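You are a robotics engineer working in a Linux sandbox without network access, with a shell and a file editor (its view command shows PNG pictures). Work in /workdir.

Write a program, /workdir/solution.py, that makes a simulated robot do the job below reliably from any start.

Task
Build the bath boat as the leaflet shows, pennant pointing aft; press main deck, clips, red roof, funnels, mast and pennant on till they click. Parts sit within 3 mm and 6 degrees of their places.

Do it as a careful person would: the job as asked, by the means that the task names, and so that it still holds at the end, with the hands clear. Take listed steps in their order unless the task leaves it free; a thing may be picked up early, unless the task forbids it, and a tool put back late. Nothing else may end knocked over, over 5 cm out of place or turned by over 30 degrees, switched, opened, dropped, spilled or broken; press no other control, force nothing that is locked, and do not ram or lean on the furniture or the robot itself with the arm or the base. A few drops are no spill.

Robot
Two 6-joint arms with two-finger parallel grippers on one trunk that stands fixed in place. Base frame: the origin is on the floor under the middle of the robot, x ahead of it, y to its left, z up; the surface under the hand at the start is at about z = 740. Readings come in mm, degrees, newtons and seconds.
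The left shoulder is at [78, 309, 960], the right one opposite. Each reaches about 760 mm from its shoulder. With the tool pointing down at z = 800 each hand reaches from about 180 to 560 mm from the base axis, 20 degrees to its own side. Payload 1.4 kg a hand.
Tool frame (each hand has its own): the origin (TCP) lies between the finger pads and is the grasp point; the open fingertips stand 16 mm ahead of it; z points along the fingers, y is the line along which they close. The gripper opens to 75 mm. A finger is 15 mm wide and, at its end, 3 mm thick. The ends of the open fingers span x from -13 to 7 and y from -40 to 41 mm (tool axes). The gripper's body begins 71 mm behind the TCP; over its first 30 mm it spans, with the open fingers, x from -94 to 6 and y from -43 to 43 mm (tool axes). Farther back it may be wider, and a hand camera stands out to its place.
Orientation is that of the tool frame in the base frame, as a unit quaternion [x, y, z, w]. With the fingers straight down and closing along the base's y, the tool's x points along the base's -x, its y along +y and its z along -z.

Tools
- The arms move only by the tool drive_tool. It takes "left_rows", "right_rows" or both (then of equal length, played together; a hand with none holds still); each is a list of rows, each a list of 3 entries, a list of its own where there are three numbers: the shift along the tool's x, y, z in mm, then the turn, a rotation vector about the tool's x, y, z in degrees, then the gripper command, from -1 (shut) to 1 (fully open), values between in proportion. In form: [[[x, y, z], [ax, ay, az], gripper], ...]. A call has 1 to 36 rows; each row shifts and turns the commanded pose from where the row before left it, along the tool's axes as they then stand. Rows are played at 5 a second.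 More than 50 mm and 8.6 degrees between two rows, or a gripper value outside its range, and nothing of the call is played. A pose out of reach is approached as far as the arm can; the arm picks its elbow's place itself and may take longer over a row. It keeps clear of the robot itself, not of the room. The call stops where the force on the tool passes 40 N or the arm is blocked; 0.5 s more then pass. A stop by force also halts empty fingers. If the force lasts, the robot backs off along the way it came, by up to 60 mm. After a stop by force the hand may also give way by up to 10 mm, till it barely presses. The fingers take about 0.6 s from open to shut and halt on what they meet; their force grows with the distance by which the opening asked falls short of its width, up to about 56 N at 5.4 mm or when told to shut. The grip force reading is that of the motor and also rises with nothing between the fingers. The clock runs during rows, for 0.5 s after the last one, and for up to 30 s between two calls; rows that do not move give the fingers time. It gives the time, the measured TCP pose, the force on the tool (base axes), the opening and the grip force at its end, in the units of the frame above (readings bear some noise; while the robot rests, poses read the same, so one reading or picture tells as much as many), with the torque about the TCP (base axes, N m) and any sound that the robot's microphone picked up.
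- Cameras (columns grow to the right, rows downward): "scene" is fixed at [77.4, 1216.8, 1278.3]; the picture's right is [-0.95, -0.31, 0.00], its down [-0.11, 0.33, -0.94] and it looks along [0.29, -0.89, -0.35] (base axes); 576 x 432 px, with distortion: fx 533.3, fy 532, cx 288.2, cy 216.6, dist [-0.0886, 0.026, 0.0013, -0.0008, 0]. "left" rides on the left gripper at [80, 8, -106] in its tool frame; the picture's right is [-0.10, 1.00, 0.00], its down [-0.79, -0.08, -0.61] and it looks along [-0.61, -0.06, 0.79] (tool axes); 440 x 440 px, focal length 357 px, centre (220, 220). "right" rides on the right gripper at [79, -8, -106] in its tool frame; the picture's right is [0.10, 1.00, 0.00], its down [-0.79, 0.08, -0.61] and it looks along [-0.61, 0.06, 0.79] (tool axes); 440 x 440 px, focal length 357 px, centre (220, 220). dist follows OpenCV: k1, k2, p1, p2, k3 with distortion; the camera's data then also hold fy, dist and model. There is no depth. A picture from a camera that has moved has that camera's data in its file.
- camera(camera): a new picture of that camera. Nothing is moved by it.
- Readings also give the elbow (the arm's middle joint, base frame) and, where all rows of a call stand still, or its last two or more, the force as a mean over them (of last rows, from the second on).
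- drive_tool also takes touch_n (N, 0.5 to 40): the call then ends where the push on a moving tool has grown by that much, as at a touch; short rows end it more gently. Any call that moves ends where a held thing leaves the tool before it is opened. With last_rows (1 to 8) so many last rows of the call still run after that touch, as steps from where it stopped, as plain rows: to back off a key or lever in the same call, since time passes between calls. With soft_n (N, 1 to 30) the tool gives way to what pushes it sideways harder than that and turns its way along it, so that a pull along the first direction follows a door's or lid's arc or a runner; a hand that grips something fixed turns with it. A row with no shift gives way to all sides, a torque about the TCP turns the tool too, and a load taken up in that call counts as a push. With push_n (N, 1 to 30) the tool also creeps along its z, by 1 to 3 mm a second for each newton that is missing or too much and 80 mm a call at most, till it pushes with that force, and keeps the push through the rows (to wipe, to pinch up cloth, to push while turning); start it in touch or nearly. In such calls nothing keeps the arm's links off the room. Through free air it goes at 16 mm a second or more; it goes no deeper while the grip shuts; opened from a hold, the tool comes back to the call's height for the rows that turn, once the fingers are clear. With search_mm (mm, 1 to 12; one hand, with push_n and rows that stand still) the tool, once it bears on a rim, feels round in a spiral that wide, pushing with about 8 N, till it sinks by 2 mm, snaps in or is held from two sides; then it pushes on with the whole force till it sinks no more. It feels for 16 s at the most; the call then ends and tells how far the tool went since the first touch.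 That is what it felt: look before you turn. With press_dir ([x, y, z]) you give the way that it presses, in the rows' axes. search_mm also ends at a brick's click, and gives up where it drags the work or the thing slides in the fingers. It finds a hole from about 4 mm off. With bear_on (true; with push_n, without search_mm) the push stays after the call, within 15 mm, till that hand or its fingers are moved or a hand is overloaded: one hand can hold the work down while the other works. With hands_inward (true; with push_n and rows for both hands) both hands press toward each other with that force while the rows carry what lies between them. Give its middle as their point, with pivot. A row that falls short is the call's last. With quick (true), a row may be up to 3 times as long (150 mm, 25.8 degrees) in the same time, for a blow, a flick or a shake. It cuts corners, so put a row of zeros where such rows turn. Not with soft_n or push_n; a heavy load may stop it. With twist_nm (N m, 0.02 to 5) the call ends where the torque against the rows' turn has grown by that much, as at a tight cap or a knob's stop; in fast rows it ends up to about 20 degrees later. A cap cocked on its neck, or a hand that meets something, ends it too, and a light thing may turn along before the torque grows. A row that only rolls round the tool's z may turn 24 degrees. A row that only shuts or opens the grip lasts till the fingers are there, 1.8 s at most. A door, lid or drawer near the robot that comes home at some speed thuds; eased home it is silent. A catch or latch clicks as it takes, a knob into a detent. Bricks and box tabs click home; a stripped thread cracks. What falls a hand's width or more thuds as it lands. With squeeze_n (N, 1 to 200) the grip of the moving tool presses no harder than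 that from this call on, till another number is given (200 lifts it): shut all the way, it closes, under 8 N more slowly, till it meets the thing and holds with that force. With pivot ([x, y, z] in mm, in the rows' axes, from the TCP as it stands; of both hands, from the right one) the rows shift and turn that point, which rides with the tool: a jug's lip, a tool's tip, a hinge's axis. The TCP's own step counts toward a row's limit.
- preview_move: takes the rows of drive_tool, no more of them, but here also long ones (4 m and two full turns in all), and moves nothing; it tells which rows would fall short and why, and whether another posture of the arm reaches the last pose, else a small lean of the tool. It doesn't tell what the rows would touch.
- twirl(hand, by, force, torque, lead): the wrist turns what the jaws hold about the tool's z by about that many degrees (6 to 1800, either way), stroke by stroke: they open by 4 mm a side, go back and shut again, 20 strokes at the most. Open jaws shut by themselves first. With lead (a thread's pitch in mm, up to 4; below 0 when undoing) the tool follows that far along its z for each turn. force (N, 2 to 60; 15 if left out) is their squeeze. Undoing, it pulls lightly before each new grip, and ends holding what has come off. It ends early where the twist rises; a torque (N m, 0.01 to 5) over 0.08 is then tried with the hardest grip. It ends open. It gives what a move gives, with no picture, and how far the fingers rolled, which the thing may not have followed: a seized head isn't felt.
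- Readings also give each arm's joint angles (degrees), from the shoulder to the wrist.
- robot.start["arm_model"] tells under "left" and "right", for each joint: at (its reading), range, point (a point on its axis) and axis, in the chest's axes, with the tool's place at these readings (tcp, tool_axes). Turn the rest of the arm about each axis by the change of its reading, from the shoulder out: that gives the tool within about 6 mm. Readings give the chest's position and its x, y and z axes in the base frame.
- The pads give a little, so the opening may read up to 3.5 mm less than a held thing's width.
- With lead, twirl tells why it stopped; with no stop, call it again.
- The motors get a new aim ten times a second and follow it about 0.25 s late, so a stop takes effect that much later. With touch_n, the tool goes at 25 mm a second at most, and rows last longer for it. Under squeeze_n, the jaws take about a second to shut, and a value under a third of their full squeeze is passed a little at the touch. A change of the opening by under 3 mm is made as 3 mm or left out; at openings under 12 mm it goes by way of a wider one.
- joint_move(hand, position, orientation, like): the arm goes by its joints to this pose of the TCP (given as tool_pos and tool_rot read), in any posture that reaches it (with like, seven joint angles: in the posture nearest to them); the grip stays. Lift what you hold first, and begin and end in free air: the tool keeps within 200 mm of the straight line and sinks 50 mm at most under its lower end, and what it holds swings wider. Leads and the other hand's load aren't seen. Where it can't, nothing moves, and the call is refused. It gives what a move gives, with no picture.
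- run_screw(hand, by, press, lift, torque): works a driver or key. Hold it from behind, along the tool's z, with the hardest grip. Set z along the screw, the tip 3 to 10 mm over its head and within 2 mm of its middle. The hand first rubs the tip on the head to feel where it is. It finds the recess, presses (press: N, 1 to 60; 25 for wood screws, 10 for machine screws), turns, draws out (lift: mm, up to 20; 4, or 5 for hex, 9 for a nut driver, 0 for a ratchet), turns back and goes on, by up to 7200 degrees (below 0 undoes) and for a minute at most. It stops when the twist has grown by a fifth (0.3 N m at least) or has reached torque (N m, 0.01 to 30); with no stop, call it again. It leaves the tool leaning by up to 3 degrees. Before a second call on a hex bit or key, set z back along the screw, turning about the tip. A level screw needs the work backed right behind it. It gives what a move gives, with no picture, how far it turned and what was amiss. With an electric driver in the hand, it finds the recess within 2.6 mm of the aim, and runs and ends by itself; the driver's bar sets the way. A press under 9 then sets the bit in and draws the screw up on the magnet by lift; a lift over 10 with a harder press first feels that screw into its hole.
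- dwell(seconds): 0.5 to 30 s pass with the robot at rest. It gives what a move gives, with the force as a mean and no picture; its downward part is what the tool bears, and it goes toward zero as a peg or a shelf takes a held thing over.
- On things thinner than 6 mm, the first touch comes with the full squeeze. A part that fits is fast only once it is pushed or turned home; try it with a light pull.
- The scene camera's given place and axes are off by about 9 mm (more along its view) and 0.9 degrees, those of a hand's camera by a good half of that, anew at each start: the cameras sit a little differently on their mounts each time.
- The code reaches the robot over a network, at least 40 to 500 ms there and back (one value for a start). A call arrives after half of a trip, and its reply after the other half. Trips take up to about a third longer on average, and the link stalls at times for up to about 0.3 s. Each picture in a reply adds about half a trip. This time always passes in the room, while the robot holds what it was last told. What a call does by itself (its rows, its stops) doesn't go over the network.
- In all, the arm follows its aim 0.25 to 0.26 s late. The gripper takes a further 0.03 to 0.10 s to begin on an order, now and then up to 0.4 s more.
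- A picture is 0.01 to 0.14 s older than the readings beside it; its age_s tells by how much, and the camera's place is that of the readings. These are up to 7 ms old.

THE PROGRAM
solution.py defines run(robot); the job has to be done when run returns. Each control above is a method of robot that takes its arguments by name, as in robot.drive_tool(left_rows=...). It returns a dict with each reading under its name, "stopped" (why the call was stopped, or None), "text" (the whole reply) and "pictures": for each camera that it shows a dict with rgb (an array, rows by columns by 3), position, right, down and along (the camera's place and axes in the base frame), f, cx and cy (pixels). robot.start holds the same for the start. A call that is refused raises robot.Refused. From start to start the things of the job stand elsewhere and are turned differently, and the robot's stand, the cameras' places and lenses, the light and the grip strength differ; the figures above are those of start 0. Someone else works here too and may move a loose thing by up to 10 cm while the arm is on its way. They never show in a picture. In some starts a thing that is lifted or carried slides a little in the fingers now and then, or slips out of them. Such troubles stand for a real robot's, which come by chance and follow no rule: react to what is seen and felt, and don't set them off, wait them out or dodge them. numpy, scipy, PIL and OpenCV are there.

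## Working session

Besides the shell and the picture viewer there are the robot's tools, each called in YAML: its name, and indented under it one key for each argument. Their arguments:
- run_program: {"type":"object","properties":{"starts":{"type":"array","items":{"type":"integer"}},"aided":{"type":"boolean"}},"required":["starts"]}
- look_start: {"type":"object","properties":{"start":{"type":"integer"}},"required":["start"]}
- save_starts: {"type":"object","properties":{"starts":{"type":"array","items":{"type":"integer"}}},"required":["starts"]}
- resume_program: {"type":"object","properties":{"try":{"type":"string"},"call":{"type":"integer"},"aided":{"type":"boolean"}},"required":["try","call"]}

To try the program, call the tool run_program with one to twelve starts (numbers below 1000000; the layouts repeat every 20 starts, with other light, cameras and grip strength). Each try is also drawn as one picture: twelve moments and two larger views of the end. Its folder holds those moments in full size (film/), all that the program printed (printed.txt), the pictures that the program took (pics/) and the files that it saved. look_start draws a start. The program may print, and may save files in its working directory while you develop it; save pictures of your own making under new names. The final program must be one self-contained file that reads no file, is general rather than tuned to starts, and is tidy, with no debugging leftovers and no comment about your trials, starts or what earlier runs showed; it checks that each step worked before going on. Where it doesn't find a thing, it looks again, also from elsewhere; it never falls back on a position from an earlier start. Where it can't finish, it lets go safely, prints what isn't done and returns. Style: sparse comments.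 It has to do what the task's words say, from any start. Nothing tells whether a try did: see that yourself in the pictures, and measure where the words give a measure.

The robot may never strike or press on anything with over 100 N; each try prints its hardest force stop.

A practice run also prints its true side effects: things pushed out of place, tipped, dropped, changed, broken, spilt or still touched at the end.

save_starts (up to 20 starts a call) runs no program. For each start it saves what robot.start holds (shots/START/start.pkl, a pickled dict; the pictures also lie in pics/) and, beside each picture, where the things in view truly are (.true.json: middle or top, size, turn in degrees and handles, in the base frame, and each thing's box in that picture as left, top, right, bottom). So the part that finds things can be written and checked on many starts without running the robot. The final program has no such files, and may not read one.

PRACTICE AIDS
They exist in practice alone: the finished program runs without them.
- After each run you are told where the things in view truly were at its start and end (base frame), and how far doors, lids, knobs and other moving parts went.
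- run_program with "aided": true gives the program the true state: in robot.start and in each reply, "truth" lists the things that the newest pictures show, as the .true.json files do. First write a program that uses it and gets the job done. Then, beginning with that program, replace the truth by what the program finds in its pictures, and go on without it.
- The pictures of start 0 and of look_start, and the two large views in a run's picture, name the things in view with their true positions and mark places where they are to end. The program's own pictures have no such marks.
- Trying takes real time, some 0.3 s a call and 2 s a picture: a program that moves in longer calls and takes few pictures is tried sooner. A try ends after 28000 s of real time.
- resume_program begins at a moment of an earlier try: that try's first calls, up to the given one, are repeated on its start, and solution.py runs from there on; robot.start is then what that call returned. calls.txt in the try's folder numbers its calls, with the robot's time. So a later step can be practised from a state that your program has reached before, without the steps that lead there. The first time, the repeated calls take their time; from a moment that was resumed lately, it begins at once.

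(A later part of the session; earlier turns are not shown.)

```bash
cd /workdir; cat src/geo.py src/parts.py; cat dev/hook.py dev/mk.py
```

```text
from functools import cached_property
from itertools import product

import cv2
import numpy as np
from scipy.spatial.transform import Rotation


def rot(axis, degrees):
    return Rotation.from_euler(axis, degrees, degrees=True).as_matrix()


def pose(R=None, p=(0, 0, 0)):
    T = np.eye(4)
    T[:3, 3] = p
    if R is not None:
        T[:3, :3] = R
    return T


def at(x=0.0, y=0.0, z=0.0, yaw=0.0):
    return pose(rot('z', yaw), (x, y, z))


def inv(T):
    return pose(T[:3, :3].T, -T[:3, :3].T @ T[:3, 3])


def apply(T, points):
    return np.asarray(points, float) @ T[:3, :3].T + T[:3, 3]


def twist(v):
    """Pose from a shift (mm) and a rotation vector (degrees)."""
    return pose(Rotation.from_rotvec(v[3:], degrees=True).as_matrix(), v[:3])


def untwist(T):
    return np.r_[T[:3, 3], Rotation.from_matrix(T[:3, :3]).as_rotvec(degrees=True)]


def yaw_of(T):
    return np.degrees(np.arctan2(T[1, 0] - T[0, 1], T[0, 0] + T[1, 1]))


def tilt_of(T):
    return np.degrees(np.arccos(np.clip(T[2, 2], -1, 1)))


def wrap(angle, period=360.0):
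    return (angle + period / 2) % period - period / 2


def norm(v):
    return np.linalg.norm(v, axis=-1)


def unit(v):
    return v / np.maximum(norm(v), 1e-9)[..., None]


def loft(rings, colours, closed=False, bevel=0.0, place=None):
    """Solid through anticlockwise rings, listed from below; closed joins the last ring to the first."""
    n, m = len(rings[0]), len(rings)
    colours = [colours] * m if isinstance(colours, str) else colours
    faces = [([k * n + i, k * n + (i + 1) % n, (k + 1) % m * n + (i + 1) % n, (k + 1) % m * n + i], colours[k])
             for k in range(m if closed else m - 1) for i in range(n)]
    if not closed:
        faces += [(list(range(n))[::-1], colours[0]), (list(range((m - 1) * n, m * n)), colours[-1])]
    points = np.vstack(rings)
    return points if place is None else apply(place, points), faces, bevel


def level(outline, z):
    return np.c_[outline, np.full(len(outline), z)]


def rectangle(length, width, x=0.0, y=0.0):
    return np.array([[-1, -1], [1, -1], [1, 1], [-1, 1]]) * [length / 2, width / 2] + [x, y]


def box(length, width, z0, z1, colour, x=0.0, y=0.0, **more):
    return loft([level(rectangle(length, width, x, y), z) for z in (z0, z1)], colour, **more)


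def lathe(profile, colours, x=0.0, y=0.0, sides=24, **more):
    a = np.arange(sides) * 2 * np.pi / sides
    circle = np.c_[np.cos(a), np.sin(a)] / np.cos(np.pi / sides) ** 0.67
    return loft([level(circle * r + [x, y], z) for r, z in profile], colours, **more)


def adjoint(T):
    R = T[:3, :3]
    return np.block([[R, np.radians(np.cross(T[:3, 3], R.T).T)], [np.zeros((3, 3)), R]])
from vis import *

TABLE, TRAY = 740.0, 744.6
LYING = pose(rot('x', 90))


def boat_outline(*starboard):
    half = np.array(starboard, float) * [1, -1]
    return np.vstack([half, half[::-1] * [1, -1]])


def inset(outline, by):
    n = unit(np.roll(outline, -1, 0) - outline)[:, ::-1] * [-1, 1]
    m = np.roll(n, 1, 0)
    return outline + by * (n + m) / (1 + (n * m).sum(1))[:, None]


def hull_shape():
    rim = boat_outline((-99.9, 55), (53.9, 55), (99, 44), (129, 25), (141, 8))
    walls = [(5.9, 0), (0, 33.8), (0, 44), (2.4, 44), (2.4, 33), (2.8, 32.5), (8.2, 5)]
    solids = [loft([level(inset(rim, by), z) for by, z in walls], ['red'] + ['white'] * 3 + ['red'] * 3)]
    for x, length, width in ((-53.8, 55.2, 43.2), (33, 71, 37.5)):
        solids.append(loft([level(rectangle(length - by, width - by, x), z)
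                            for by, z in ((0, 5), (0, 11.8), (5.4, 11.8), (5.4, 5))], 'red', closed=True))
    for y in (40, -40):
        for aft, fore, top in ((-141.8, -132.8, 41.7), (-132.8, -123, 25.5), (-123, -99.9, 41.7)):
            solids.append(box(fore - aft, 10, 16.3, top, 'red', (aft + fore) / 2, y))
    return Shape(*solids)


def deck_shape():
    edge = boat_outline((-116.8, 50.8), (32.9, 50.8), (76.8, 40.1), (105.4, 21.9), (116.1, 6.7))
    rings = [lathe([(14.4, 4.3), (14.4, 9.2), (11.8, 9.2), (11.8, 4.3)], 'tan', x, y, closed=True)
             for x, y in ((-98.2, 28.4), (-98.2, -28.4), (65, 0))]
    pegs = [lathe([(r, 4.3), (r, top)], 'tan', x, y, sides=16)
            for x, y, r, top in ((33, 28, 4.8, 15.4), (33, -28, 4.8, 15.4), (98, 0, 3.3, 14.5))]
    return Shape(loft([level(edge, 0), level(edge, 4.3)], 'tan'),
                 box(68.2, 41.2, 4.3, 19.7, 'tan', -32, bevel=1.3), *rings, *pegs)


def wheel_shape():
    return Shape(*[lathe([(21.9, z), (21.9, z + 3.2)], 'yellow', place=LYING, sides=32) for z in (-33, 29.8)],
                 *[box(3, 41.8, -29.8, 29.8, 'yellow', place=LYING @ at(yaw=a)) for a in (0, 60, 120)],
                 lathe([(4, -46.8), (4, 46.8)], 'steel', place=LYING, sides=12))


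def sailor_shape(colour):
    return Shape(lathe([(10.5, 0), (11.1, 16.3), (10.2, 23), (6, 27.1)], colour),
                 lathe([(6, 27.1), (8.5, 32.3), (7.9, 39.5)], 'skin'),
                 lathe([(9.6, 39.5), (9.6, 42.1), (6, 44.8)], 'white'))


def stack(colour, *steps):
    bottoms = [0] + [top for _, top in steps]
    return [lathe([(r, z), (r, top)], colour) for (r, top), z in zip(steps, bottoms)]


SHAPES = {
    'hull': hull_shape(),
    'deck': deck_shape(),
    'wheel': wheel_shape(),
    'motor': Shape(box(48, 36, 0, 22.6, 'green', bevel=3), lathe([(11.5, 22.6), (11.5, 23.4)], 'white')),
    'ballast': Shape(box(61.4, 30.1, 0, 19.7, 'steel', bevel=1.5)),
    'clip': Shape(box(25.4, 11.9, 7.3, 17, 'black', bevel=1.2), box(7.8, 9.4, 0, 7.3, 'black')),
    'cabin': Shape(box(76.6, 48.7, 0, 30.9, 'white', bevel=0.5)),
    'sun deck': Shape(box(83.4, 55.6, 0, 12.2, 'blue', bevel=1), box(27, 27, 12.2, 21.5, 'blue', 20.2, bevel=0.6),
                      lathe([(6.7, 12.2), (6.7, 24.3)], 'blue', -21.8)),
    'life ring': Shape(lathe([(13.8, 0), (16.3, 2.5), (16.3, 6.7), (13.8, 9.2), (10.2, 9.2), (7.7, 6.7),
                              (7.7, 2.5), (10.2, 0)], 'orange', closed=True)),
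    'wheelhouse': Shape(box(35.5, 35.5, 0, 27, 'white', bevel=0.5)),
    'roof': Shape(box(42.3, 42.3, 0, 12, 'red', bevel=0.5)),
    'orange sailor': sailor_shape('orange'),
    'green sailor': sailor_shape('green'),
    'blue sailor': sailor_shape('blue'),
    'mast': Shape(*stack('brown', (7.8, 12.4), (5.8, 69.8), (3.2, 82.4))),
    'funnel': Shape(lathe([(10, 0), (10, 36), (10, 46), (10, 56)], ['yellow', 'red', 'yellow', 'yellow']),
                    lathe([(5.5, 56), (5.5, 65.4)], 'yellow')),
    'pennant': Shape(lathe([(7, 0), (7, 18.6), (5, 20.6)], 'pink'),
                     loft([level([[-6, 2.9], [-6, 19.4], [-32.8, 12]], z) for z in (-1.5, 1.5)], 'pink', place=LYING)),
    'crown': Shape(lathe([(12.3, 0), (12.3, 13.4), (6, 13.4), (6, 0)], 'black', closed=True)),
}

CRADLE = Shape(*[box(24, 12, -30, 12, 'tray', 0, y) for y in (40, -40)])

# Turns about the upright axis that leave a part looking the same; the parts not listed are round.
SYMMETRY = {'hull': 360, 'deck': 360, 'sun deck': 360, 'pennant': 360, 'wheelhouse': 90, 'roof': 90,
            'wheel': 180, 'motor': 180, 'ballast': 180, 'clip': 180, 'cabin': 180}
STAND_HEIGHT = {'hull': TABLE, 'wheel': 774.4, 'clip': 747.0}

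# The leaflet's steps: name, kind, what carries it, its place there, how deep it engages, whether it clicks.
STEPS = [
    ('motor', 'motor', 'hull', (-53.8, 0, 5), 7, False),
    ('ballast', 'ballast', 'hull', (33, 0, 5), 7, False),
    ('deck', 'deck', 'hull', (20.8, 0, 34.8), 9, True),
    ('wheel', 'wheel', 'hull', (-127.9, 0, 29.6), 17, False),
    ('port clip', 'clip', 'hull', (-127.9, 40, 34.5), 7, True),
    ('starboard clip', 'clip', 'hull', (-127.9, -40, 34.5), 7, True),
    ('cabin', 'cabin', 'deck', (-32, 0, 4.3), 16, False),
    ('sun deck', 'sun deck', 'cabin', (0, 0, 24.8), 6.2, False),
    ('life ring', 'life ring', 'sun deck', (-21.8, 0, 12.2), 12, False),
    ('wheelhouse', 'wheelhouse', 'sun deck', (20.2, 0, 12.2), 9.5, False),
    ('roof', 'roof', 'wheelhouse', (0, 0, 20.8), 6.2, True),
    ('orange sailor', 'orange sailor', 'deck', (65, 0, 4.3), 4.9, False),
    ('green sailor', 'green sailor', 'deck', (-98.2, 28.4, 4.3), 4.9, False),
    ('blue sailor', 'blue sailor', 'deck', (-98.2, -28.4, 4.3), 4.9, False),
    ('mast', 'mast', 'deck', (98, 0, 4.3), 10, True),
    ('port funnel', 'funnel', 'deck', (33, 28, 4.3), 11, True),
    ('starboard funnel', 'funnel', 'deck', (33, -28, 4.3), 11, True),
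    ('pennant', 'pennant', 'mast', (0, 0, 69.8), 12.5, True),
    ('port crown', 'crown', 'port funnel', (0, 0, 56), 9.5, False),
    ('starboard crown', 'crown', 'starboard funnel', (0, 0, 56), 9.5, False),
]

# Ways to hold a part: where the fingertips go, the width there, and the headings of the hand in the part's frame.
ALONG, ACROSS, AROUND = (90, -90), (0, 180), tuple(range(-180, 180, 15))
GRIPS = {
    'hull': [((-98.6, 0, 33), 8, ALONG), ((-98.7, 0, 40.3), 2.4, ALONG),
             *[((x, y, 40.3), 2.4, ACROSS) for x in (0, -45) for y in (53.8, -53.8)]],
    'motor': [((0, 0, 10), 47.6, ALONG), ((0, 0, 10), 35.6, ACROSS)],
    'ballast': [((0, 0, 10), 61.4, ALONG), ((0, 0, 10), 30.1, ACROSS)],
    'deck': [((-32, 0, 8), 67.6, ALONG), ((-12, 0, 8), 40.8, ACROSS)],
    'wheel': [((0, 0, 10), 3, ALONG)],
    'clip': [((0, y, 10), 25.4, ALONG) for y in (0, 3.5, -3.5)],
    'cabin': [((0, 0, 13), 48.7, ACROSS)],
    'sun deck': [((20, 0, 15), 26.6, ALONG), ((0, 0, 4), 55.3, ACROSS)],
    'life ring': [((0, 0, 2.8), 32.6, AROUND)],
    'wheelhouse': [((0, 0, 12), 35.5, ALONG + ACROSS)],
    'roof': [((0, 0, 3.5), 42.3, ALONG + ACROSS)],
    'mast': [((0, 0, z), 11.6, AROUND) for z in (32, 48)],
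    'funnel': [((0, 0, z), 20, AROUND) for z in (24, 38)],
    'pennant': [((0, 0, 4), 14, (0, 15, -15, 180, 165, -165))],
    'crown': [((0, 0, 3), 24.8, AROUND)],
    **{colour + ' sailor': [((0, 0, 9), 22, AROUND)] for colour in ('orange', 'green', 'blue')},
}

FINGERTIP = np.array([0.5, 0.0, 16.0])
# Sections of a finger in the tool frame: z, near x, far x, inner y, outer y.
FINGER = np.array([[-66, 8.8, -74, 3.0, 28.0], [-46, 8.8, -60, 2.6, 19.5], [-36, 8.8, -49, 2.0, 15.2],
                   [-24, 8.8, -39.4, 1.5, 10.2], [-12, 8.3, -28.4, 0.7, 6.1], [-2, 8.4, -19.7, 0.1, 4.3],
                   [6, 8.3, -12.7, -0.1, 3.0], [13, 8.0, -5.3, -0.2, 2.0], [16, 5.1, -2.7, 0.1, 1.8]])


def gripper_shape(opening):
    fingers = [loft([level(np.array([[far, inner], [near, inner], [near, outer], [far, outer]])[::s] * [1, s]
                           + [0, s * opening / 2], z) for z, near, far, inner, outer in FINGER], 'finger')
               for s in (1, -1)]
    return Shape(*fingers, box(104, 150, -100, -64, 'finger', -42))

# ---- debug hooks (dev only)
import pickle, time as _time, traceback, os, sys, zlib
np.set_printoptions(precision=1, suppress=True, linewidth=200, sign=' ')
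LOG = []; PUSH = []; NOTES = []
CALLS = [0]
_out = open('debug.txt', 'w')
def say(*a):
    print(*a, file=_out); _out.flush()
_print = print
def print(*a, **k):
    if 'file' in k: return _print(*a, **k)
    NOTES.append('%d %s' % (CALLS[0], ' '.join(map(str, a)))); say('!!!!!', CALLS[0], *a)
def _rel(b, hand):
    t = b.load(hand)
    st = getattr(b, 'dbg_step', None)
    if t and st and t.kind == st[1] and st[2] in b.named:
        T = inv(b.named[st[2]].pose @ at(*st[3])) @ t.pose
        if norm(T[:3, 3]) < 60:
            return 'rel %s' % np.r_[T[:3, 3], Rotation.from_matrix(T[:3, :3]).as_euler('zyx', degrees=True)[::-1]]
    return ''
TRUTH = []
class _Robot:
    def __init__(s, r): s.r = r; s.start = r.start; s.Refused = r.Refused
    def __getattr__(s, k):
        f = getattr(s.r, k)
        def g(**kw):
            CALLS[0] += 1
            r = f(**kw)
            if r.get('truth') and k == 'camera': TRUTH.append((CALLS[0], r['truth']))
            return r
        return g
_drive, _look, _pic = Builder.drive, Builder.look, Builder.picture
def drive(self, hand, path=(), grip=None, *a, **kw):
    path = list(path); p0 = hand.pose
    try:
        return _drive(self, hand, path, grip, *a, **kw)
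    finally:
        r = self.reply; s = hand.side
        if s in self.aims: PUSH.append((s, self.aims[s], hand.read, self.force(hand), r[s + '_wrist_torque'], CALLS[0]))
        say('%4d  %s d%s e%s F%s o%.1f %s %s %s %s' % (CALLS[0], s[0], (hand.pose[:3, 3] - p0[:3, 3]), (hand.pose[:3, 3] - path[-1][:3, 3]) if path else '', np.array(r[s + '_contact_force']).round().astype(int), r[s + '_opening'],
          'T' if kw.get('touching') else '', _rel(self, hand), 'stopped:' + r['stopped'][:150] if r['stopped'] else '', {k: v for k, v in r.items() if not k.startswith(('left', 'right', 'chest', 'text', 'time_s', 'stopped', 'pictures', 'truth'))} or ''))
        if r['stopped']: NOTES.append('%d stop %s' % (CALLS[0], r['stopped'][:50]))
_log = open('log.pkl', 'wb')
def flush():
    if LOG and LOG[-1]: pickle.dump(LOG[-1], _log); _log.flush(); LOG[-1] = None
def picture(self, hand):
    p = _pic(self, hand); flush()
    LOG.append(dict(call=CALLS[0], side=hand.side, rgb=cv2.imencode('.png', p['rgb'])[1], before=zlib.compress(pickle.dumps(self.world), 1)))
    return p
def look(self, hand, *a, **kw):
    t0 = _time.process_time(); load = self.load(hand); l0 = load.local if load else None; w = self.world
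    lost = {t for t in w.things if t.lost}; old = {t: t.pose for t in w.known()}
    v = _look(self, hand, *a, **kw)
    LOG[-1].update(things={t.key: (t.kind, t.pose) for t in w.known()}, C=hand.pose @ hand.mount, mount=hand.mount, opening=hand.opening, seen={t.key: f.score for t, f in v.seen.items()}, missed=[t.key for t in v.missed],
                   step=getattr(self, 'dbg_step', None), read=hand.read, held=[t.key for t in w.things if t.parent is hand], warmth=np.median(hand.warmth), suspect=a[0].key if a and a[0] else None)
    slip = untwist(inv(at(*FINGERTIP)) @ load.local @ inv(l0) @ at(*FINGERTIP)) if load and load.parent is hand else None
    moved = ['%s%s' % (t.key, (t.pose - old[t])[:3, 3]) for t in v.seen if t in old and t.parent is TABLE_TOP and norm((t.pose - old[t])[:3, 3]) > 8]
    say('%4d LOOK#%d %s %s MISS%s %s %s %s %s %.1fs' % (CALLS[0], len(LOG) - 1, hand.side[0], ' '.join('%s:%d' % (t.key.split()[0][:5], f.score * 100) for t, f in v.seen.items()), [t.key for t in v.missed],
        'slip%s' % slip if slip is not None else '', _rel(self, hand), 'FOUND%s' % [t.key for t in lost if not t.lost] if any(not t.lost for t in lost) else '', 'MOVED%s' % moved if moved else '', _time.process_time() - t0))
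    if slip is not None and norm(slip) > 2.5: NOTES.append('%d slip %s %s' % (CALLS[0], load.kind, slip))
    if moved and CALLS[0] > 45: NOTES.append('%d moved %s' % (CALLS[0], moved))
    return v
Builder.drive, Builder.look, Builder.picture = drive, look, picture
_fit = Builder.fit_part
def fit_part(self, step, *a, **kw):
    if step[0] == STOP_AT: raise KeyboardInterrupt
    self.dbg_step = step
    pickle.dump({k: v for k, v in self.__dict__.items() if k != 'robot'}, open('ck_%d.pkl' % CALLS[0], 'wb'))
    say('=====', step[0], 'call', CALLS[0], 't', self.reply['time_s'])
    r = _fit(self, step, *a, **kw)
    if step[0] in self.named:
        e = untwist(inv(at(*step[3])) @ self.named[step[0]].local)
        say('   PLACED', step[0], e, 'click', self.clicked, 'hull', self.world.hull.pose[:3, 3], round(yaw_of(self.world.hull.pose), 1))
        if step[5] and not self.clicked: NOTES.append('%d NO CLICK %s' % (CALLS[0], step[0]))
        if norm(e[:3]) > 2.2: NOTES.append('%d off %s %s' % (CALLS[0], step[0], e))
    return r
Builder.fit_part = fit_part
_plan = plan_grasp
def plan_grasp(world, thing, *a, **kw):
    t0 = _time.process_time(); g = _plan(world, thing, *a, **kw)
    if g: say('   grasp', thing.key, g.hand.side, 'yaw', round(yaw_of((thing.pose @ g.hold)[:3, :3] @ DOWN)), 'pitch', round(180 - tilt_of(g.hold)), 'spin', g.spin, 'at', apply(g.hold, FINGERTIP), 'gap %.1f' % g.gap, 'thing', thing.pose[:3, 3], round(yaw_of(thing.pose), 1), 'tilt %.0f' % tilt_of(thing.pose), '%.1fs' % (_time.process_time() - t0))
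    else: say('   grasp NONE', thing.key, thing.pose[:3, 3])
    return g
_berth = Builder.berth
def berth(self, *a, **k):
    if STOP_AT == 'berth': raise KeyboardInterrupt
    return _berth(self, *a, **k)
Builder.berth = berth
def run(robot):
    b = Builder(_Robot(robot)); t0 = _time.time()
    try:
        if RESUME:
            b.__dict__.update(pickle.load(open(RESUME, 'rb'))); CALLS[0] = int(RESUME.split('_')[-1][:-4])
            b.world.note(robot.start)
            experiment(b) if 'experiment' in globals() else b.assemble()
        else:
            b.build()
    except KeyboardInterrupt:
        pass
    except Exception:
        print(traceback.format_exc()[-700:])
    flush(); pickle.dump(PUSH, open('push.pkl', 'wb')); pickle.dump(TRUTH, open('truth.pkl', 'wb'))
    _print('\n'.join(NOTES[:25])); _print('named', len(b.named), 'calls', CALLS[0], 'looks', len(LOG), 'real', _time.strftime('%H:%M:%S', _time.gmtime(t0)), '%.0f' % (_time.time() - t0), 'cpu %.0f' % _time.process_time())
"""mk.py [final] [stop=name] [resume=path] [exp=file] : builds ../solution.py"""
import sys,re
a=dict(x.split('=',1) if '=' in x else (x,1) for x in sys.argv[1:])
mods=['geo','vis','parts','kin','world','plan','job']
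out=''
for m in mods:
    s=open(f'/workdir/src/{m}.py').read()
    s=re.sub(r'^from (%s) import \*\n'%'|'.join(mods),'',s,flags=re.M).strip('\n')
    out+=s+'\n\n\n'
out=out.rstrip('\n')+'\n'
if 'final' not in a:
    out+=f"\nSTOP_AT={a.get('stop')!r}\nRESUME={a.get('resume')!r}\nSAVE_WORLD={'save' in a}\n"+open('/workdir/dev/hook.py').read()
    out+='''
import sys as _sys, types as _types
_m = _types.ModuleType('solmod'); _m.__dict__.update(globals()); _sys.modules['solmod'] = _m
for _c in [v for v in list(globals().values()) if isinstance(v, type) and v.__module__ == Builder.__module__]: _c.__module__ = 'solmod'
Frame.__reduce__ = lambda s: 'TABLE_TOP'
Thing.__getstate__ = lambda s: {k: v for k, v in s.__dict__.items() if k != 'shape'}
Thing.__setstate__ = lambda s, d: s.__dict__.update(d, shape=SHAPES[d['kind']])
'''
    if 'exp' in a: out+=open(a['exp']).read()
open('/workdir/solution.py','w').write(out)
compile(out,'solution.py','exec')
```

```bash
cd /workdir; cat src/vis.py; cat dev/t8.py dev/dbg.py dev/p.py dev/te.py dev/tm.py dev/v.py; ls runs
```

```text
from geo import *

# Hue and its tolerance in degrees, then the ranges of saturation and of value.
PALETTE = {
    'red': (5, 6, 0.68, 1.0, 0.1, 1.0),
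    'orange': (27, 6, 0.76, 1.0, 0.25, 1.0),
    'brown': (26, 7, 0.62, 0.78, 0.12, 0.58),
    'skin': (29, 7, 0.5, 0.76, 0.25, 1.0),
    'tan': (47, 14, 0.3, 0.68, 0.42, 1.0),
    'yellow': (47, 8, 0.7, 1.0, 0.2, 1.0),
    'green': (131, 14, 0.47, 0.8, 0.12, 1.0),
    'blue': (213, 11, 0.6, 1.0, 0.12, 1.0),
    'pink': (338, 12, 0.48, 0.78, 0.2, 1.0),
    'white': (0, 180, 0.0, 0.25, 0.48, 1.0),
    'steel': (0, 180, 0.0, 0.22, 0.3, 1.0),
    'black': (0, 180, 0.0, 0.4, 0.0, 0.3),
    'finger': (0, 180, 0.0, 1.0, 0.0, 0.34),
    'tray': (130, 16, 0.24, 0.4, 0.25, 1.0),
}
COLOURS = list(PALETTE)
FOCAL, MIDDLE, SIDE = 356.8, 219.5, 440
GAMMA, DARK = 1.5, 0.12


class Shape:
    """Triangles and edges of a union of solids."""

    def __init__(self, *solids):
        points, tris, edges = [], [], []
        for V, faces, bevel in solids:
            base, sides = sum(map(len, points)), {}
            points.append(V)
            for face, colour in faces:
                normal = unit(np.cross(V[face], np.roll(V[face], -1, 0)).sum(0))
                tris += [(base + np.array([face[0], a, b]), normal, COLOURS.index(colour))
                         for a, b in zip(face[1:], face[2:])]
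                for a, b in zip(face, face[1:] + face[:1]):
                    sides[a, b] = normal, colour
            edges += [(base + a, base + b, *sides[a, b], *sides[b, a], bevel) for a, b in sides if a < b]
        self.V = np.vstack(points)
        self.tris, self.normals, self.colours = map(np.array, zip(*tris))
        self.a, self.b, self.n1, c1, self.n2, c2, self.bevel = map(np.array, zip(*edges))
        self.crease = ((self.n1 * self.n2).sum(1) < 0.82) | (c1 != c2)
        self.centre = (self.V.min(0) + self.V.max(0)) / 2
        self.radius = norm(self.V - self.centre).max()

    @cached_property
    def skin(self):
        """Points spread over the surface, about 3 mm apart."""
        points = []
        for a, b, c in self.V[self.tris]:
            n = int(max(norm(b - a), norm(c - a)) / 2) + 2
            u, v = np.meshgrid(np.linspace(0, 1, n), np.linspace(0, 1, n))
            points.append(a + np.c_[u[u + v < 1.001], v[u + v < 1.001]] @ [b - a, c - a])
        points = np.vstack([self.V] + points)
        return points[np.unique(np.round(points / 2.5), axis=0, return_index=True)[1]]


def project(X):
    return X[..., :2] / np.maximum(X[..., 2:], 1.0) * FOCAL + MIDDLE


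def rays(uv):
    return np.concatenate([(uv - MIDDLE) / FOCAL, np.ones_like(uv[..., :1])], -1)


def in_frame(uv, border=4):
    return ((uv >= border) & (uv <= SIDE - 1 - border)).all(-1)


def cast(uv, scene):
    """Depth, normal, colour and owner of the nearest surface at each pixel; scene maps names to (shape, pose)."""
    D = rays(uv)
    depth, normal = np.full(len(D), 1e5), np.zeros((len(D), 3))
    colour, owner = np.full(len(D), -1), np.full(len(D), '', object)
    for name, (shape, T) in scene.items():
        V = apply(T, shape.V)
        q = project(V)
        near = np.flatnonzero((uv >= q.min(0)).all(1) & (uv <= q.max(0)).all(1) & (depth > V[:, 2].min()))
        if not len(near):
            continue
        N = shape.normals @ T[:3, :3].T
        d = (N * V[shape.tris[:, 0]]).sum(1)
        front = np.flatnonzero(d < 0)
        P = V[shape.tris[front]]
        W, ray = np.cross(P, np.roll(P, -1, 1)).astype(np.float32), D[near].astype(np.float32)
        i, j = np.nonzero((ray @ W[:, 0].T <= 0) & (ray @ W[:, 1].T <= 0) & (ray @ W[:, 2].T <= 0))
        i, j = near[i], front[j]
        z = d[j] / np.minimum((D[i] * N[j]).sum(1), -1e-9)
        order = np.argsort(-z)
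        order = order[z[order] < depth[i[order]]]
        i, j = i[order], j[order]
        depth[i], normal[i], colour[i], owner[i] = z[order], N[j], shape.colours[j], name
    return depth, normal, colour, owner


def edge_points(shape, T, step):
    """Points on the outline and the creases: in the part's frame, with their normals in the picture."""
    eye = inv(T)[:3, 3]
    A, B = shape.V[shape.a], shape.V[shape.b]
    ray = unit(eye - (A + B) / 2)
    f1, f2 = (shape.n1 * ray).sum(1), (shape.n2 * ray).sum(1)
    rim = (f1 > 0) != (f2 > 0)
    a, b = apply(T, A), apply(T, B)
    use = (rim | (shape.crease & (np.minimum(f1, f2) > 0.1))) & (np.minimum(a[:, 2], b[:, 2]) > 15)
    length = np.minimum(norm(project(a) - project(b)), 900) * use
    count = np.diff(np.r_[0, np.round(np.cumsum(length) / step)]).astype(int)
    e = np.repeat(np.arange(len(A)), count)
    t = (np.arange(len(e)) - np.repeat(np.cumsum(count) - count, count) + 0.5) / count[e]
    P = A[e] + t[:, None] * (B - A)[e]
    mid = unit(shape.n1 + shape.n2)[e]
    side = unit(np.cross((B - A)[e], eye - P))
    side *= np.sign((side * mid).sum(1) + 1e-9)[:, None]
    half = np.maximum((mid * shape.n1[e]).sum(1), 0.5)[:, None]
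    rounded = P + shape.bevel[e, None] * (np.where(rim[e, None], side, mid) - mid / half)
    return {'P': rounded, 'sharp': P, 'n': unit((side @ T[:3, :3].T)[:, :2]), 'e': e, 't': t}


def pick(table, rows):
    return {key: value[rows] for key, value in table.items()}


def visible_edges(name, scene, up, step=3.0, gap=1.8):
    """The edge points of one thing that show, with what is expected on their two sides."""
    shape, T = scene[name]
    s = edge_points(shape, T, step)
    s = pick(s, in_frame(project(apply(T, s['P']))))
    X = apply(T, s['sharp'])
    uv = project(X)
    hits = cast(np.vstack([uv, uv - gap * s['n'], uv + gap * s['n']]), scene)
    depth, normal, colour, owner = (h.reshape(3, len(X), *h.shape[1:]) for h in hits)
    ahead = X[:, 2] - depth
    facing = np.abs((normal[0] * unit(X)).sum(1))
    shows = ahead[0] * np.maximum(facing, 0.25) < 0.7
    shows &= ~((owner[1:] != name) & (ahead[1:] > 4)).any(0) & (owner[1:] == name).any(0)
    flat = (colour[1] == colour[2]) & ((normal[1] * normal[2]).sum(1) > 0.9)
    shows &= ~(flat & (depth[2] - depth[1] < 3))
    s.update(inner=colour[1], outer=colour[2], rise=(normal[2] - normal[1]) @ up - flat,
             outline=(owner[1] == name) & (owner[2] != name))
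    return pick(s, shows)


def hsv(image):
    """Hue, value, and a saturation that is freed of the camera's tone curve."""
    top, low = image.max(2), image.min(2)
    return cv2.cvtColor(image, cv2.COLOR_RGB2HSV)[..., 0], 1 - (low + 0.02) * (1.2 - top) / (1.2 - low) / (top + 0.02), top


def warmth_of(rgb):
    """Log ratios of red to blue on the pale green trays: their median tells the colour cast."""
    image = cv2.GaussianBlur(rgb.astype(np.float32) / 255, (0, 0), 1.5)[::4, ::4].copy()
    h, s, v = hsv(image)
    tray = image[(abs(h - 125) < 45) & (abs(s - 0.32) < 0.13) & (abs(v - 0.6) < 0.28)]
    return np.log(tray[:, 0] / tray[:, 2]) + 0.04


def brightness(colours):
    """What a step in colour is measured against; highlights count less, as the camera flattens them."""
    return (norm(colours) + DARK) * np.clip(2.4 - 2 * np.abs(colours.mean(-1)) ** (1 / GAMMA), 0.45, 1)


class Picture:
    def __init__(self, rgb, warmth=0.0):
        image = rgb.astype(np.float32) / 255
        self.image = image ** GAMMA
        image = cv2.GaussianBlur(image, (0, 0), 0.7)
        gains = np.exp(np.float32([-0.5, 0, 0.5]) * np.float32(warmth) * (1 - image.min(2, keepdims=True) ** 10))
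        balanced = np.minimum(image * gains, 1)
        h, s, v = hsv(np.where(image > 0.97, balanced.max(2, keepdims=True), balanced))

        def within(x, low, high, soft):
            return np.exp(-0.5 * (np.maximum(np.maximum(low - x, x - high), 0) / soft) ** 2)

        tint = np.array([within(wrap(h - hue), -span, span, 4) * within(s, s0, s1, 0.045)
                         for hue, span, s0, s1, _, _ in PALETTE.values()])
        tint[[COLOURS.index('white'), COLOURS.index('steel')]] *= 1 - 0.8 * tint[-1] * (v > 0.25)
        self.like = tint * [within(v, v0, v1, 0.06) for *_, v0, v1 in PALETTE.values()]
        shaded = tint * [within(v, v0 / 2, v1, 0.06) for *_, v0, v1 in PALETTE.values()]
        self.maybe = np.maximum(np.maximum(self.like, 0.8 * shaded), 0.7 * within(v, 0, 0.14, 0.05))
        self.maybe[COLOURS.index('steel')].clip(0.6, out=self.maybe[COLOURS.index('steel')])
        soft = cv2.GaussianBlur(self.image, (0, 0), 1.3)
        gx, gy = (cv2.Sobel(soft, cv2.CV_32F, *d) / 4 / brightness(soft)[..., None] for d in ((1, 0), (0, 1)))
        self.tensor = np.stack([(gx * gx).sum(2), 2 * (gx * gy).sum(2), (gy * gy).sum(2)], -1)

    def sides(self, s, inside, outside):
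        """How well the colours at these places suit the two sides of each edge."""
        def suits(uv, own, other):
            x, y = np.moveaxis(np.clip(np.round(uv), 0, SIDE - 1).astype(int), -1, 0)
            return np.where(own < 0, 1 - 0.7 * self.like[other, y, x], self.maybe[own, y, x])

        inner, outer = s['inner'][:, None], s['outer'][:, None]
        return (0.2 + 0.8 * suits(inside, inner, outer)) * (0.2 + 0.8 * suits(outside, outer, inner))

    def match(self, s, uv, reach):
        """Offset to the most fitting edge along each normal, and how good that edge is."""
        k = np.arange(-reach - 2, reach + 2.01, 0.5)
        line = uv[:, None] + k[:, None] * s['n'][:, None]
        across = (s['n'][:, ::-1] * [1, -1])[:, None]
        profile = sum(cv2.remap(self.image, (line + o * across).astype(np.float32), None, cv2.INTER_CUBIC,
                                borderMode=cv2.BORDER_REPLICATE) for o in (-1, 0, 1)) / 3
        change = profile[:, 5:-3] - profile[:, 3:-5]
        slope = norm(change)
        contrast = slope / brightness(profile[:, 4:-4])
        shaded = (s['inner'] == s['outer']) & (np.abs(s['rise']) > 0.5)
        wrong_way = shaded[:, None] & (change.sum(2) * s['rise'][:, None] < 0)
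        good = np.minimum(contrast / 0.1, np.sqrt(contrast / 0.1)) * self.sides(s, line[:, :-8], line[:, 8:])
        good *= np.where(wrong_way, 0.3, 1.0)
        k = k[4:-4]
        peak = (slope[:, 1:-1] >= slope[:, :-2]) & (slope[:, 1:-1] > slope[:, 2:])
        score = peak * (good * np.exp(-0.5 * (k / (0.7 * reach)) ** 2))[:, 1:-1]
        i, j = np.arange(len(uv)), score.argmax(1) + 1
        left, top, right = slope[i, j - 1], slope[i, j], slope[i, j + 1]
        fine = np.clip(0.5 * (left - right) / np.minimum(left - 2 * top + right, -1e-6), -1, 1)
        return k[j] + 0.5 * fine, np.minimum(good[i, j], 1.0) * peak[i, j - 1]

    def agreement(self, s, uv):
        """How well the edges lie over real ones, for many layouts uv[point, layout] at once."""
        x, y = np.moveaxis(np.clip(np.round(uv), 0, SIDE - 1).astype(int), -1, 0)
        nx, ny = s['n'].T
        edge = np.einsum('ijk,ik->ij', self.tensor[y, x], np.c_[nx * nx, nx * ny, ny * ny].astype(np.float32))
        step = 2.5 * s['n'][:, None]
        return (np.minimum(np.sqrt(np.abs(edge)) / 0.12, 1) * self.sides(s, uv - step, uv + step)).mean(0)


def edge_terms(s, T, offset, weight, is_round=False):
    """Normal equations for a small move of a thing in its own frame, allowing for a common bias of its edges."""
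    X = apply(T, s['P'])
    G = np.c_[s['n'], -(s['n'] * X[:, :2]).sum(1) / X[:, 2]] * FOCAL / X[:, 2:] @ T[:3, :3]
    J = np.c_[G, np.radians(np.cross(s['P'], G)) * [1, 1, not is_round], s['n'], s['outline']]
    H, g = J.T @ (J * weight[:, None]), J.T @ (weight * offset)
    K = H[:6, 6:] @ np.linalg.inv(H[6:, 6:] + np.diag([40, 40, 12]))
    H, g = H[:6, :6] - K @ H[6:, :6], g[:6] - K @ g[6:]
    limit = np.linalg.inv(np.eye(6) + H * np.repeat([0.1, 0.07], 3) ** 2)
    return limit @ H, limit @ g


def edge_weight(offset, strength, reach):
    scale = 0.35 * reach
    return 0.3 * (strength / (1 + (offset / scale) ** 2) / scale) ** 2


def silhouette(shape, T, colour=None, shrink=1):
    V = apply(T, shape.V)[shape.tris]
    front = ((shape.normals @ T[:3, :3].T * V[:, 0]).sum(1) < 0) & (V[..., 2].min(1) > 10)
    if colour is not None:
        front &= shape.colours == colour
    mask = np.zeros((SIDE // shrink, SIDE // shrink), np.uint8)
    for corners in np.round(((project(V[front]) + 0.5) / shrink - 0.5) * 8).astype(np.int32):
        cv2.fillConvexPoly(mask, corners, 1, shift=3)
    return mask
"""t8.py runs... : replays the survey looks through the tracker and compares the result with the known layout"""
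import sys; sys.path.insert(0,'/workdir/src'); sys.path.insert(0,'/workdir/dev')
import collections,time,os
from dbg import *
opt=dict(a.split('=') for a in sys.argv[1:] if '=' in a); runs=sorted(os.path.basename(d) for a in sys.argv[1:] if '=' not in a for d in glob.glob(f'/workdir/runs/{a}*' if '_' not in a else f'/workdir/runs/{a}'))
NOM=[('motor',423,365),('ballast',423,450),('deck',627,363),('wheel',450,272),('clip',530,385),('clip',530,325),('cabin',500,450),('sun deck',645,-170),('life ring',570,-340),('wheelhouse',645,-265),('roof',645,-340),('orange sailor',423,-245),('green sailor',423,-160),('blue sailor',423,-330),('mast',570,-275),('funnel',570,-150),('funnel',570,-210),('pennant',495,-310),('crown',495,-150),('crown',495,-210)]
def layout(run):
    T={}
    for call,L in pickle.load(open(f'/workdir/runs/{run}/truth.pkl','rb')):
        for t in (L['things'] if isinstance(L,dict) else L):
            if call<34: T.setdefault(t['name'],t)
    h=T['boat hull']; out=[('hull',at(*h['centre'][:2],TABLE,h['yaw']))]
    F={s:at(*T[n]['centre'][:2],0,T[n]['yaw']+90)@at(-x,-y) for s,n,x,y in ((1,'clockwork motor',423,365),(-1,'life ring',570,-340))}
    return out+[(k,F[np.sign(y)]@at(x,y,STAND_HEIGHT.get(k,TRAY),-90)) for k,x,y in NOM]
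def replay(run,n=15):
    W=World()
    for i,l in enumerate(load_log(run)[:n]):
        if 'C' not in l: continue
        B=world_before(l); h=W.hands[l['side']]; b=B.hands[l['side']]; h.mount=b.mount
        W.note({k:v for s,x in B.hands.items() for k,v in ((s+'_tool_rot',Rotation.from_matrix(x.read[:3,:3]).as_quat()),(s+'_tool_pos',x.read[:3,3]),(s+'_opening',x.opening))})
        v=View(W,h,cv2.imdecode(l['rgb'],1)); v.follow_all(); v.search()
        if 'v' in opt: print(i,' '.join('%s:%d'%(t.key[:5],f.score*100) for t,f in v.seen.items()),'MISS',[t.key for t in v.missed])
    return W
def one(run):
    truth=layout(run); res=[]; t0=time.process_time(); W=replay(run); used=set()
    for k,T in truth:
        hit=[t for t in W.known() if t.trust and t.kind==k and norm((t.pose-T)[:2,3])<30 and abs(wrap(yaw_of(t.pose)-yaw_of(T),SYMMETRY.get(k,1)))<10]; used|=set(hit)
        res.append((run,k,'ok' if hit else 'miss',hit[0].trust if hit else 0))
    res+=[(run,t.kind,'false',t.trust,t.pose[:2,3].round(),round(yaw_of(t.pose))) for t in W.known() if t.trust and t not in used]
    return res,time.process_time()-t0
if __name__=='__main__':
    from multiprocessing import Pool
    out=Pool(2).map(one,runs,1); R=[r for o,_ in out for r in o]; by=collections.defaultdict(list); nm=lambda r:r[1:3]+'_'+r.split('start')[1]
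    for r in R: by[r[1]].append(r)
    for k,rs in sorted(by.items()):
        ok=[r[3] for r in rs if r[2]=='ok']; ms=[nm(r[0]) for r in rs if r[2]=='miss']
        print('%-14s ok %3d (min %.2f p50 %.2f) miss %2d %s'%(k,len(ok),*np.percentile(ok or [0],[0,50]),len(ms),' '.join(ms[:12])), *['FALSE %s %.2f %s %s'%(nm(r[0]),*r[3:]) for r in rs if r[2]=='false'][:5])
    print('miss',sum(r[2]=='miss' for r in R),'false',sum(r[2]=='false' for r in R),'ok',sum(r[2]=='ok' for r in R),'cpu/run %.0f'%np.mean([t for _,t in out]))
from world import *
def campose(pic):
    R = np.c_[pic['right'], pic['down'], pic['along']]
    return pose(Rotation.from_matrix(R).as_matrix(), pic['position'])
def draw_scene(scene, rgb, sc=2, seen=(), missed=(), crop=None):
    im = cv2.resize(rgb, None, fx=sc, fy=sc, interpolation=cv2.INTER_CUBIC)
    for k, (sh, T) in scene.items():
        if k == 'gripper' and sc < 2: continue
        s = visible_edges(k, scene, np.zeros(3), 1.5/sc, 1.0)
        q = np.clip(np.round((project(apply(T, s['P']))+.5)*sc-.5).astype(int), 0, 440*sc-1)
        dark = COLOURS[sh.colours[0]] in ('finger','red','pink','black','brown','blue','orange')
        im[q[:,1], q[:,0]] = (255,0,0) if k in missed and not dark else (255,255,0) if k in missed else ((0,255,255) if dark else (255,0,255)) if k in seen else (128,128,255)
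    im = im[::-1, ::-1]
    if crop: x,y,h = crop; x=int(np.clip(x,h,440-h)); y=int(np.clip(y,h,440-h)); im = im[(y-h)*sc:(y+h)*sc, (x-h)*sc:(x+h)*sc]
    return np.ascontiguousarray(im)
def draw(v, rgb, sc=2, crop=None):
    return draw_scene(v.scene(), rgb, sc, [t.key for t in v.seen], [t.key for t in v.missed], crop)
def montage(ims, cols, out, size=None):
    if size: ims = [cv2.resize(np.ascontiguousarray(i), (size,size), interpolation=cv2.INTER_AREA if i.shape[0]>size else cv2.INTER_LINEAR) for i in ims]
    h = max(i.shape[0] for i in ims); w = max(i.shape[1] for i in ims)
    W = np.zeros((h*((len(ims)+cols-1)//cols), w*min(cols,len(ims)), 3), np.uint8)
    for k, i in enumerate(ims): W[k//cols*h:k//cols*h+i.shape[0], k%cols*w:k%cols*w+i.shape[1]] = i
    cv2.imwrite(out, W[..., ::-1])

import pickle,glob,zlib,sys,types
def load_log(run):
    f=open(glob.glob(f'/workdir/runs/{run}*/log.pkl' if '_' not in run else f'/workdir/runs/{run}/log.pkl')[0],'rb'); L=[]
    try:
        while True:
            x=pickle.load(f); L+=x if isinstance(x,list) else [x]
    except (EOFError,pickle.UnpicklingError): return L
import world as _w
sys.modules['solmod']=_w
Thing.__setstate__=lambda s,d: s.__dict__.update(d,shape=SHAPES[d['kind']])
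def world_before(l): return pickle.loads(zlib.decompress(l['before']))
"""p.py run [from-pattern] [to-pattern] [all]: compact view of a printed log"""
import sys,glob,re
f=glob.glob(f'/workdir/runs/{sys.argv[1]}'+('' if '_' in sys.argv[1] else '*')+'/debug.txt')[0]; a=sys.argv[2:]; full='all' in a; a=[x for x in a if x!='all']
on=not a
for l in open(f):
    l=l.rstrip()
    if not on and re.search(a[0],l): on=True
    elif on and len(a)>1 and re.search(a[1],l): break
    if not on or not l: continue
    if not full and re.match(r' *\d+  [lr] d',l) and ' T ' not in l+' ' and 'heard' not in l and 'stopped' not in l: continue
    print(re.sub(r'\[ ','[',re.sub(r' +',' ',l)).replace('MISS[] ','')[:230])
"""te.py runs : true places of the parts on the boat at the end (aided runs), in the hull's frame, minus the planned ones"""
import sys; sys.path.insert(0,'/workdir/src'); sys.path.insert(0,'/workdir/dev')
from dbg import *
import collections,os
np.set_printoptions(precision=1,suppress=True,linewidth=200)
N={'clockwork motor':'motor','ballast weight':'ballast','boat deck':'deck','paddle wheel':'wheel','axle clip':'clip','saloon cabin':'cabin','wheelhouse roof':'roof','funnel crown':'crown'}
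P={'hull':np.eye(4)}
for n,k,b,p,*_ in STEPS: P[n]=P[b]@at(*p)
R=collections.defaultdict(list)
for d in sorted(x for a in sys.argv[1:] for x in glob.glob(f'/workdir/runs/{a}*')):
    rel=collections.defaultdict(list)
    for call,L in pickle.load(open(d+'/truth.pkl','rb')):
        L=L['things'] if isinstance(L,dict) else L; h=[t for t in L if t['name']=='boat hull']
        if not h or h[0]['tilt']>0: continue
        H=at(*h[0]['centre'][:2],TABLE,h[0]['yaw'])@at(-SHAPES['hull'].centre[0])
        for t in L:
            k=N.get(t['name'],t['name'])
            for n,kind,*_ in STEPS:
                if kind==k:
                    e=apply(inv(H),t['centre'])-apply(P[n],SHAPES[k].centre)
                    if norm(e)<6: rel[n].append(np.r_[e,wrap(t['yaw']-h[0]['yaw']) if k in SYMMETRY else 0,t['tilt'] if k!='wheel' else 0])
    for n,v in rel.items(): R[n].append(np.median(v[-8:],0))
for n,v in R.items(): print('%-17s'%n,len(v),'mean',np.mean(v,0),'worst',np.abs(v).max(0))
"""tm.py runs : things that truly moved while lying on the table (aided runs)"""
import sys,glob,pickle,numpy as np,os
for d in sorted(x for a in sys.argv[1:] for x in glob.glob(f'/workdir/runs/{a}*')):
    T=pickle.load(open(d+'/truth.pkl','rb')); seen={}; out=[]
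    for call,L in T:
        for t in (L['things'] if isinstance(L,dict) else L):
            v=np.r_[t['centre'],t['yaw'],t['tilt']]; olds=seen.setdefault(t['name'],[])
            if not olds: olds.append(v); continue
            twins=t['name'] in('axle clip','funnel','funnel crown')
            if abs(v[2]-olds[0][2])<(3 if t['name']!='boat hull' else 9) or v[2]<olds[0][2]:
                near=min(np.linalg.norm(v[:2]-o[:2]) for o in olds)
                if near>6 or (v[4]>20 and not any(o[4]>20 for o in olds)):
                    olds.append(v)
                    if not (twins and call<36) and not(t['name']=='ballast weight' and v[0]<360) and not (t['name']=='clockwork motor' and v[0]<360): out.append('%d %s %s'%(call,t['name'].split()[-1],v.astype(int).tolist()))
    print(os.path.basename(d),'; '.join(out[:9]))
"""v.py run looks... [s=size] [c=cols] [z=x,y,half] [raw] : montage of logged looks"""
import sys; sys.path.insert(0,'/workdir/src'); sys.path.insert(0,'/workdir/dev')
import pickle,glob
from dbg import *
o=dict(x.split('=') if '=' in x else (x,1) for x in sys.argv[2:] if not x[0].isdigit()); ids=[]
for x in sys.argv[2:]:
    if x[0].isdigit(): ids+=list(range(int(x.split('-')[0]),int(x.split('-')[-1])+1))
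L=load_log(sys.argv[1]); ims=[]
crop=tuple(map(int,o['z'].split(','))) if 'z' in o else None
for i in ids:
    l=L[i]; rgb=cv2.imdecode(l['rgb'],1); scene={}
    if 'C' in l and 'raw' not in o: scene={'gripper':(gripper_shape(l['opening']),inv(l['mount'])),**{k:(SHAPES[kind],inv(l['C'])@T) for k,(kind,T) in l['things'].items()}}
    size=int(o.get('s',380)); im=draw_scene(scene,rgb,max(1,round(size/(2*crop[2] if crop else 440))),l.get('seen',()),l.get('missed',()),crop)
    im=cv2.resize(im,(size,size),interpolation=cv2.INTER_AREA); cv2.putText(im,str(i),(4,18),0,.6,(255,255,0),2); ims.append(im)
montage(ims,int(o.get('c',4)),'/tmp/m.png')
002_start1
003_start0
004_start1
005_start3
006_start0
007_start0
007_start10
007_start2
007_start4
007_start9
008_start0
009_start0
010_start0
011_start0
012_start0
013_start0
014_start0
014_start1
014_start2
014_start3
015_start24
015_start25
015_start26
015_start27
015_start28
015_start29
015_start30
015_start31
015_start32
015_start33
015_start34
015_start35
016_start0
016_start1
016_start2
016_start3
016_start4
016_start5
016_start6
016_start7
017_start0
018_start0
019_start0
019_start1
019_start2
020_start0
020_start2
```

```bash
cd /workdir; export OMP_NUM_THREADS=1 OPENBLAS_NUM_THREADS=1; python3 dev/t8.py 016_start0 v=1 | cut -c1-260; python3 dev/v.py 016_start0 6-14 raw s=330 c=3
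```

```text
6 mast :81 life :83 blue :64 orang:68 crown:92 penna:62 clip :52 balla:43 clip :51 funne:73 MISS []
7 balla:38 mast :78 life :76 roof :96 sun d:83 MISS []
8 sun d:78 mast :75 roof :82 funne:76 life :81 funne:74 balla:58 MISS []
9 sun d:83 mast :81 orang:68 funne:80 penna:83 blue :59 roof :75 funne:78 crown:93 life :77 green:77 hull :72 MISS ['clip 6', 'clip 5']
10 cabin:94 deck :85 clip :83 motor:73 balla:70 clip :78 MISS []
11 deck :86 cabin:98 clip :96 clip :76 MISS []
12 hull :81 deck :82 clip :97 MISS []
13 hull :81 deck :85 motor:77 cabin:78 balla:78 clip :64 clip :76 wheel:62 MISS []
14 hull :74 funne:87 funne:89 MISS []
ballast        ok   1 (min 0.75 p50 0.75) miss  0 
blue sailor    ok   1 (min 0.62 p50 0.62) miss  0 
cabin          ok   1 (min 0.87 p50 0.87) miss  0 
clip           ok   2 (min 0.75 p50 0.78) miss  0 
crown          ok   1 (min 0.77 p50 0.77) miss  1 16_0
deck           ok   1 (min 0.85 p50 0.85) miss  0 
funnel         ok   2 (min 0.83 p50 0.84) miss  0 
green sailor   ok   1 (min 0.78 p50 0.78) miss  0 
hull           ok   1 (min 0.76 p50 0.76) miss  0 
life ring      ok   1 (min 0.78 p50 0.78) miss  0 
mast           ok   1 (min 0.79 p50 0.79) miss  0 
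motor          ok   1 (min 0.76 p50 0.76) miss  0 
orange sailor  ok   1 (min 0.65 p50 0.65) miss  0 
pennant        ok   1 (min 0.82 p50 0.82) miss  0 
roof           ok   1 (min 0.83 p50 0.83) miss  0 
sun deck       ok   1 (min 0.83 p50 0.83) miss  0 
wheel          ok   1 (min 0.63 p50 0.63) miss  0 
wheelhouse     ok   0 (min 0.00 p50 0.00) miss  1 16_0
miss 2 false 0 ok 19 cpu/run 14
```

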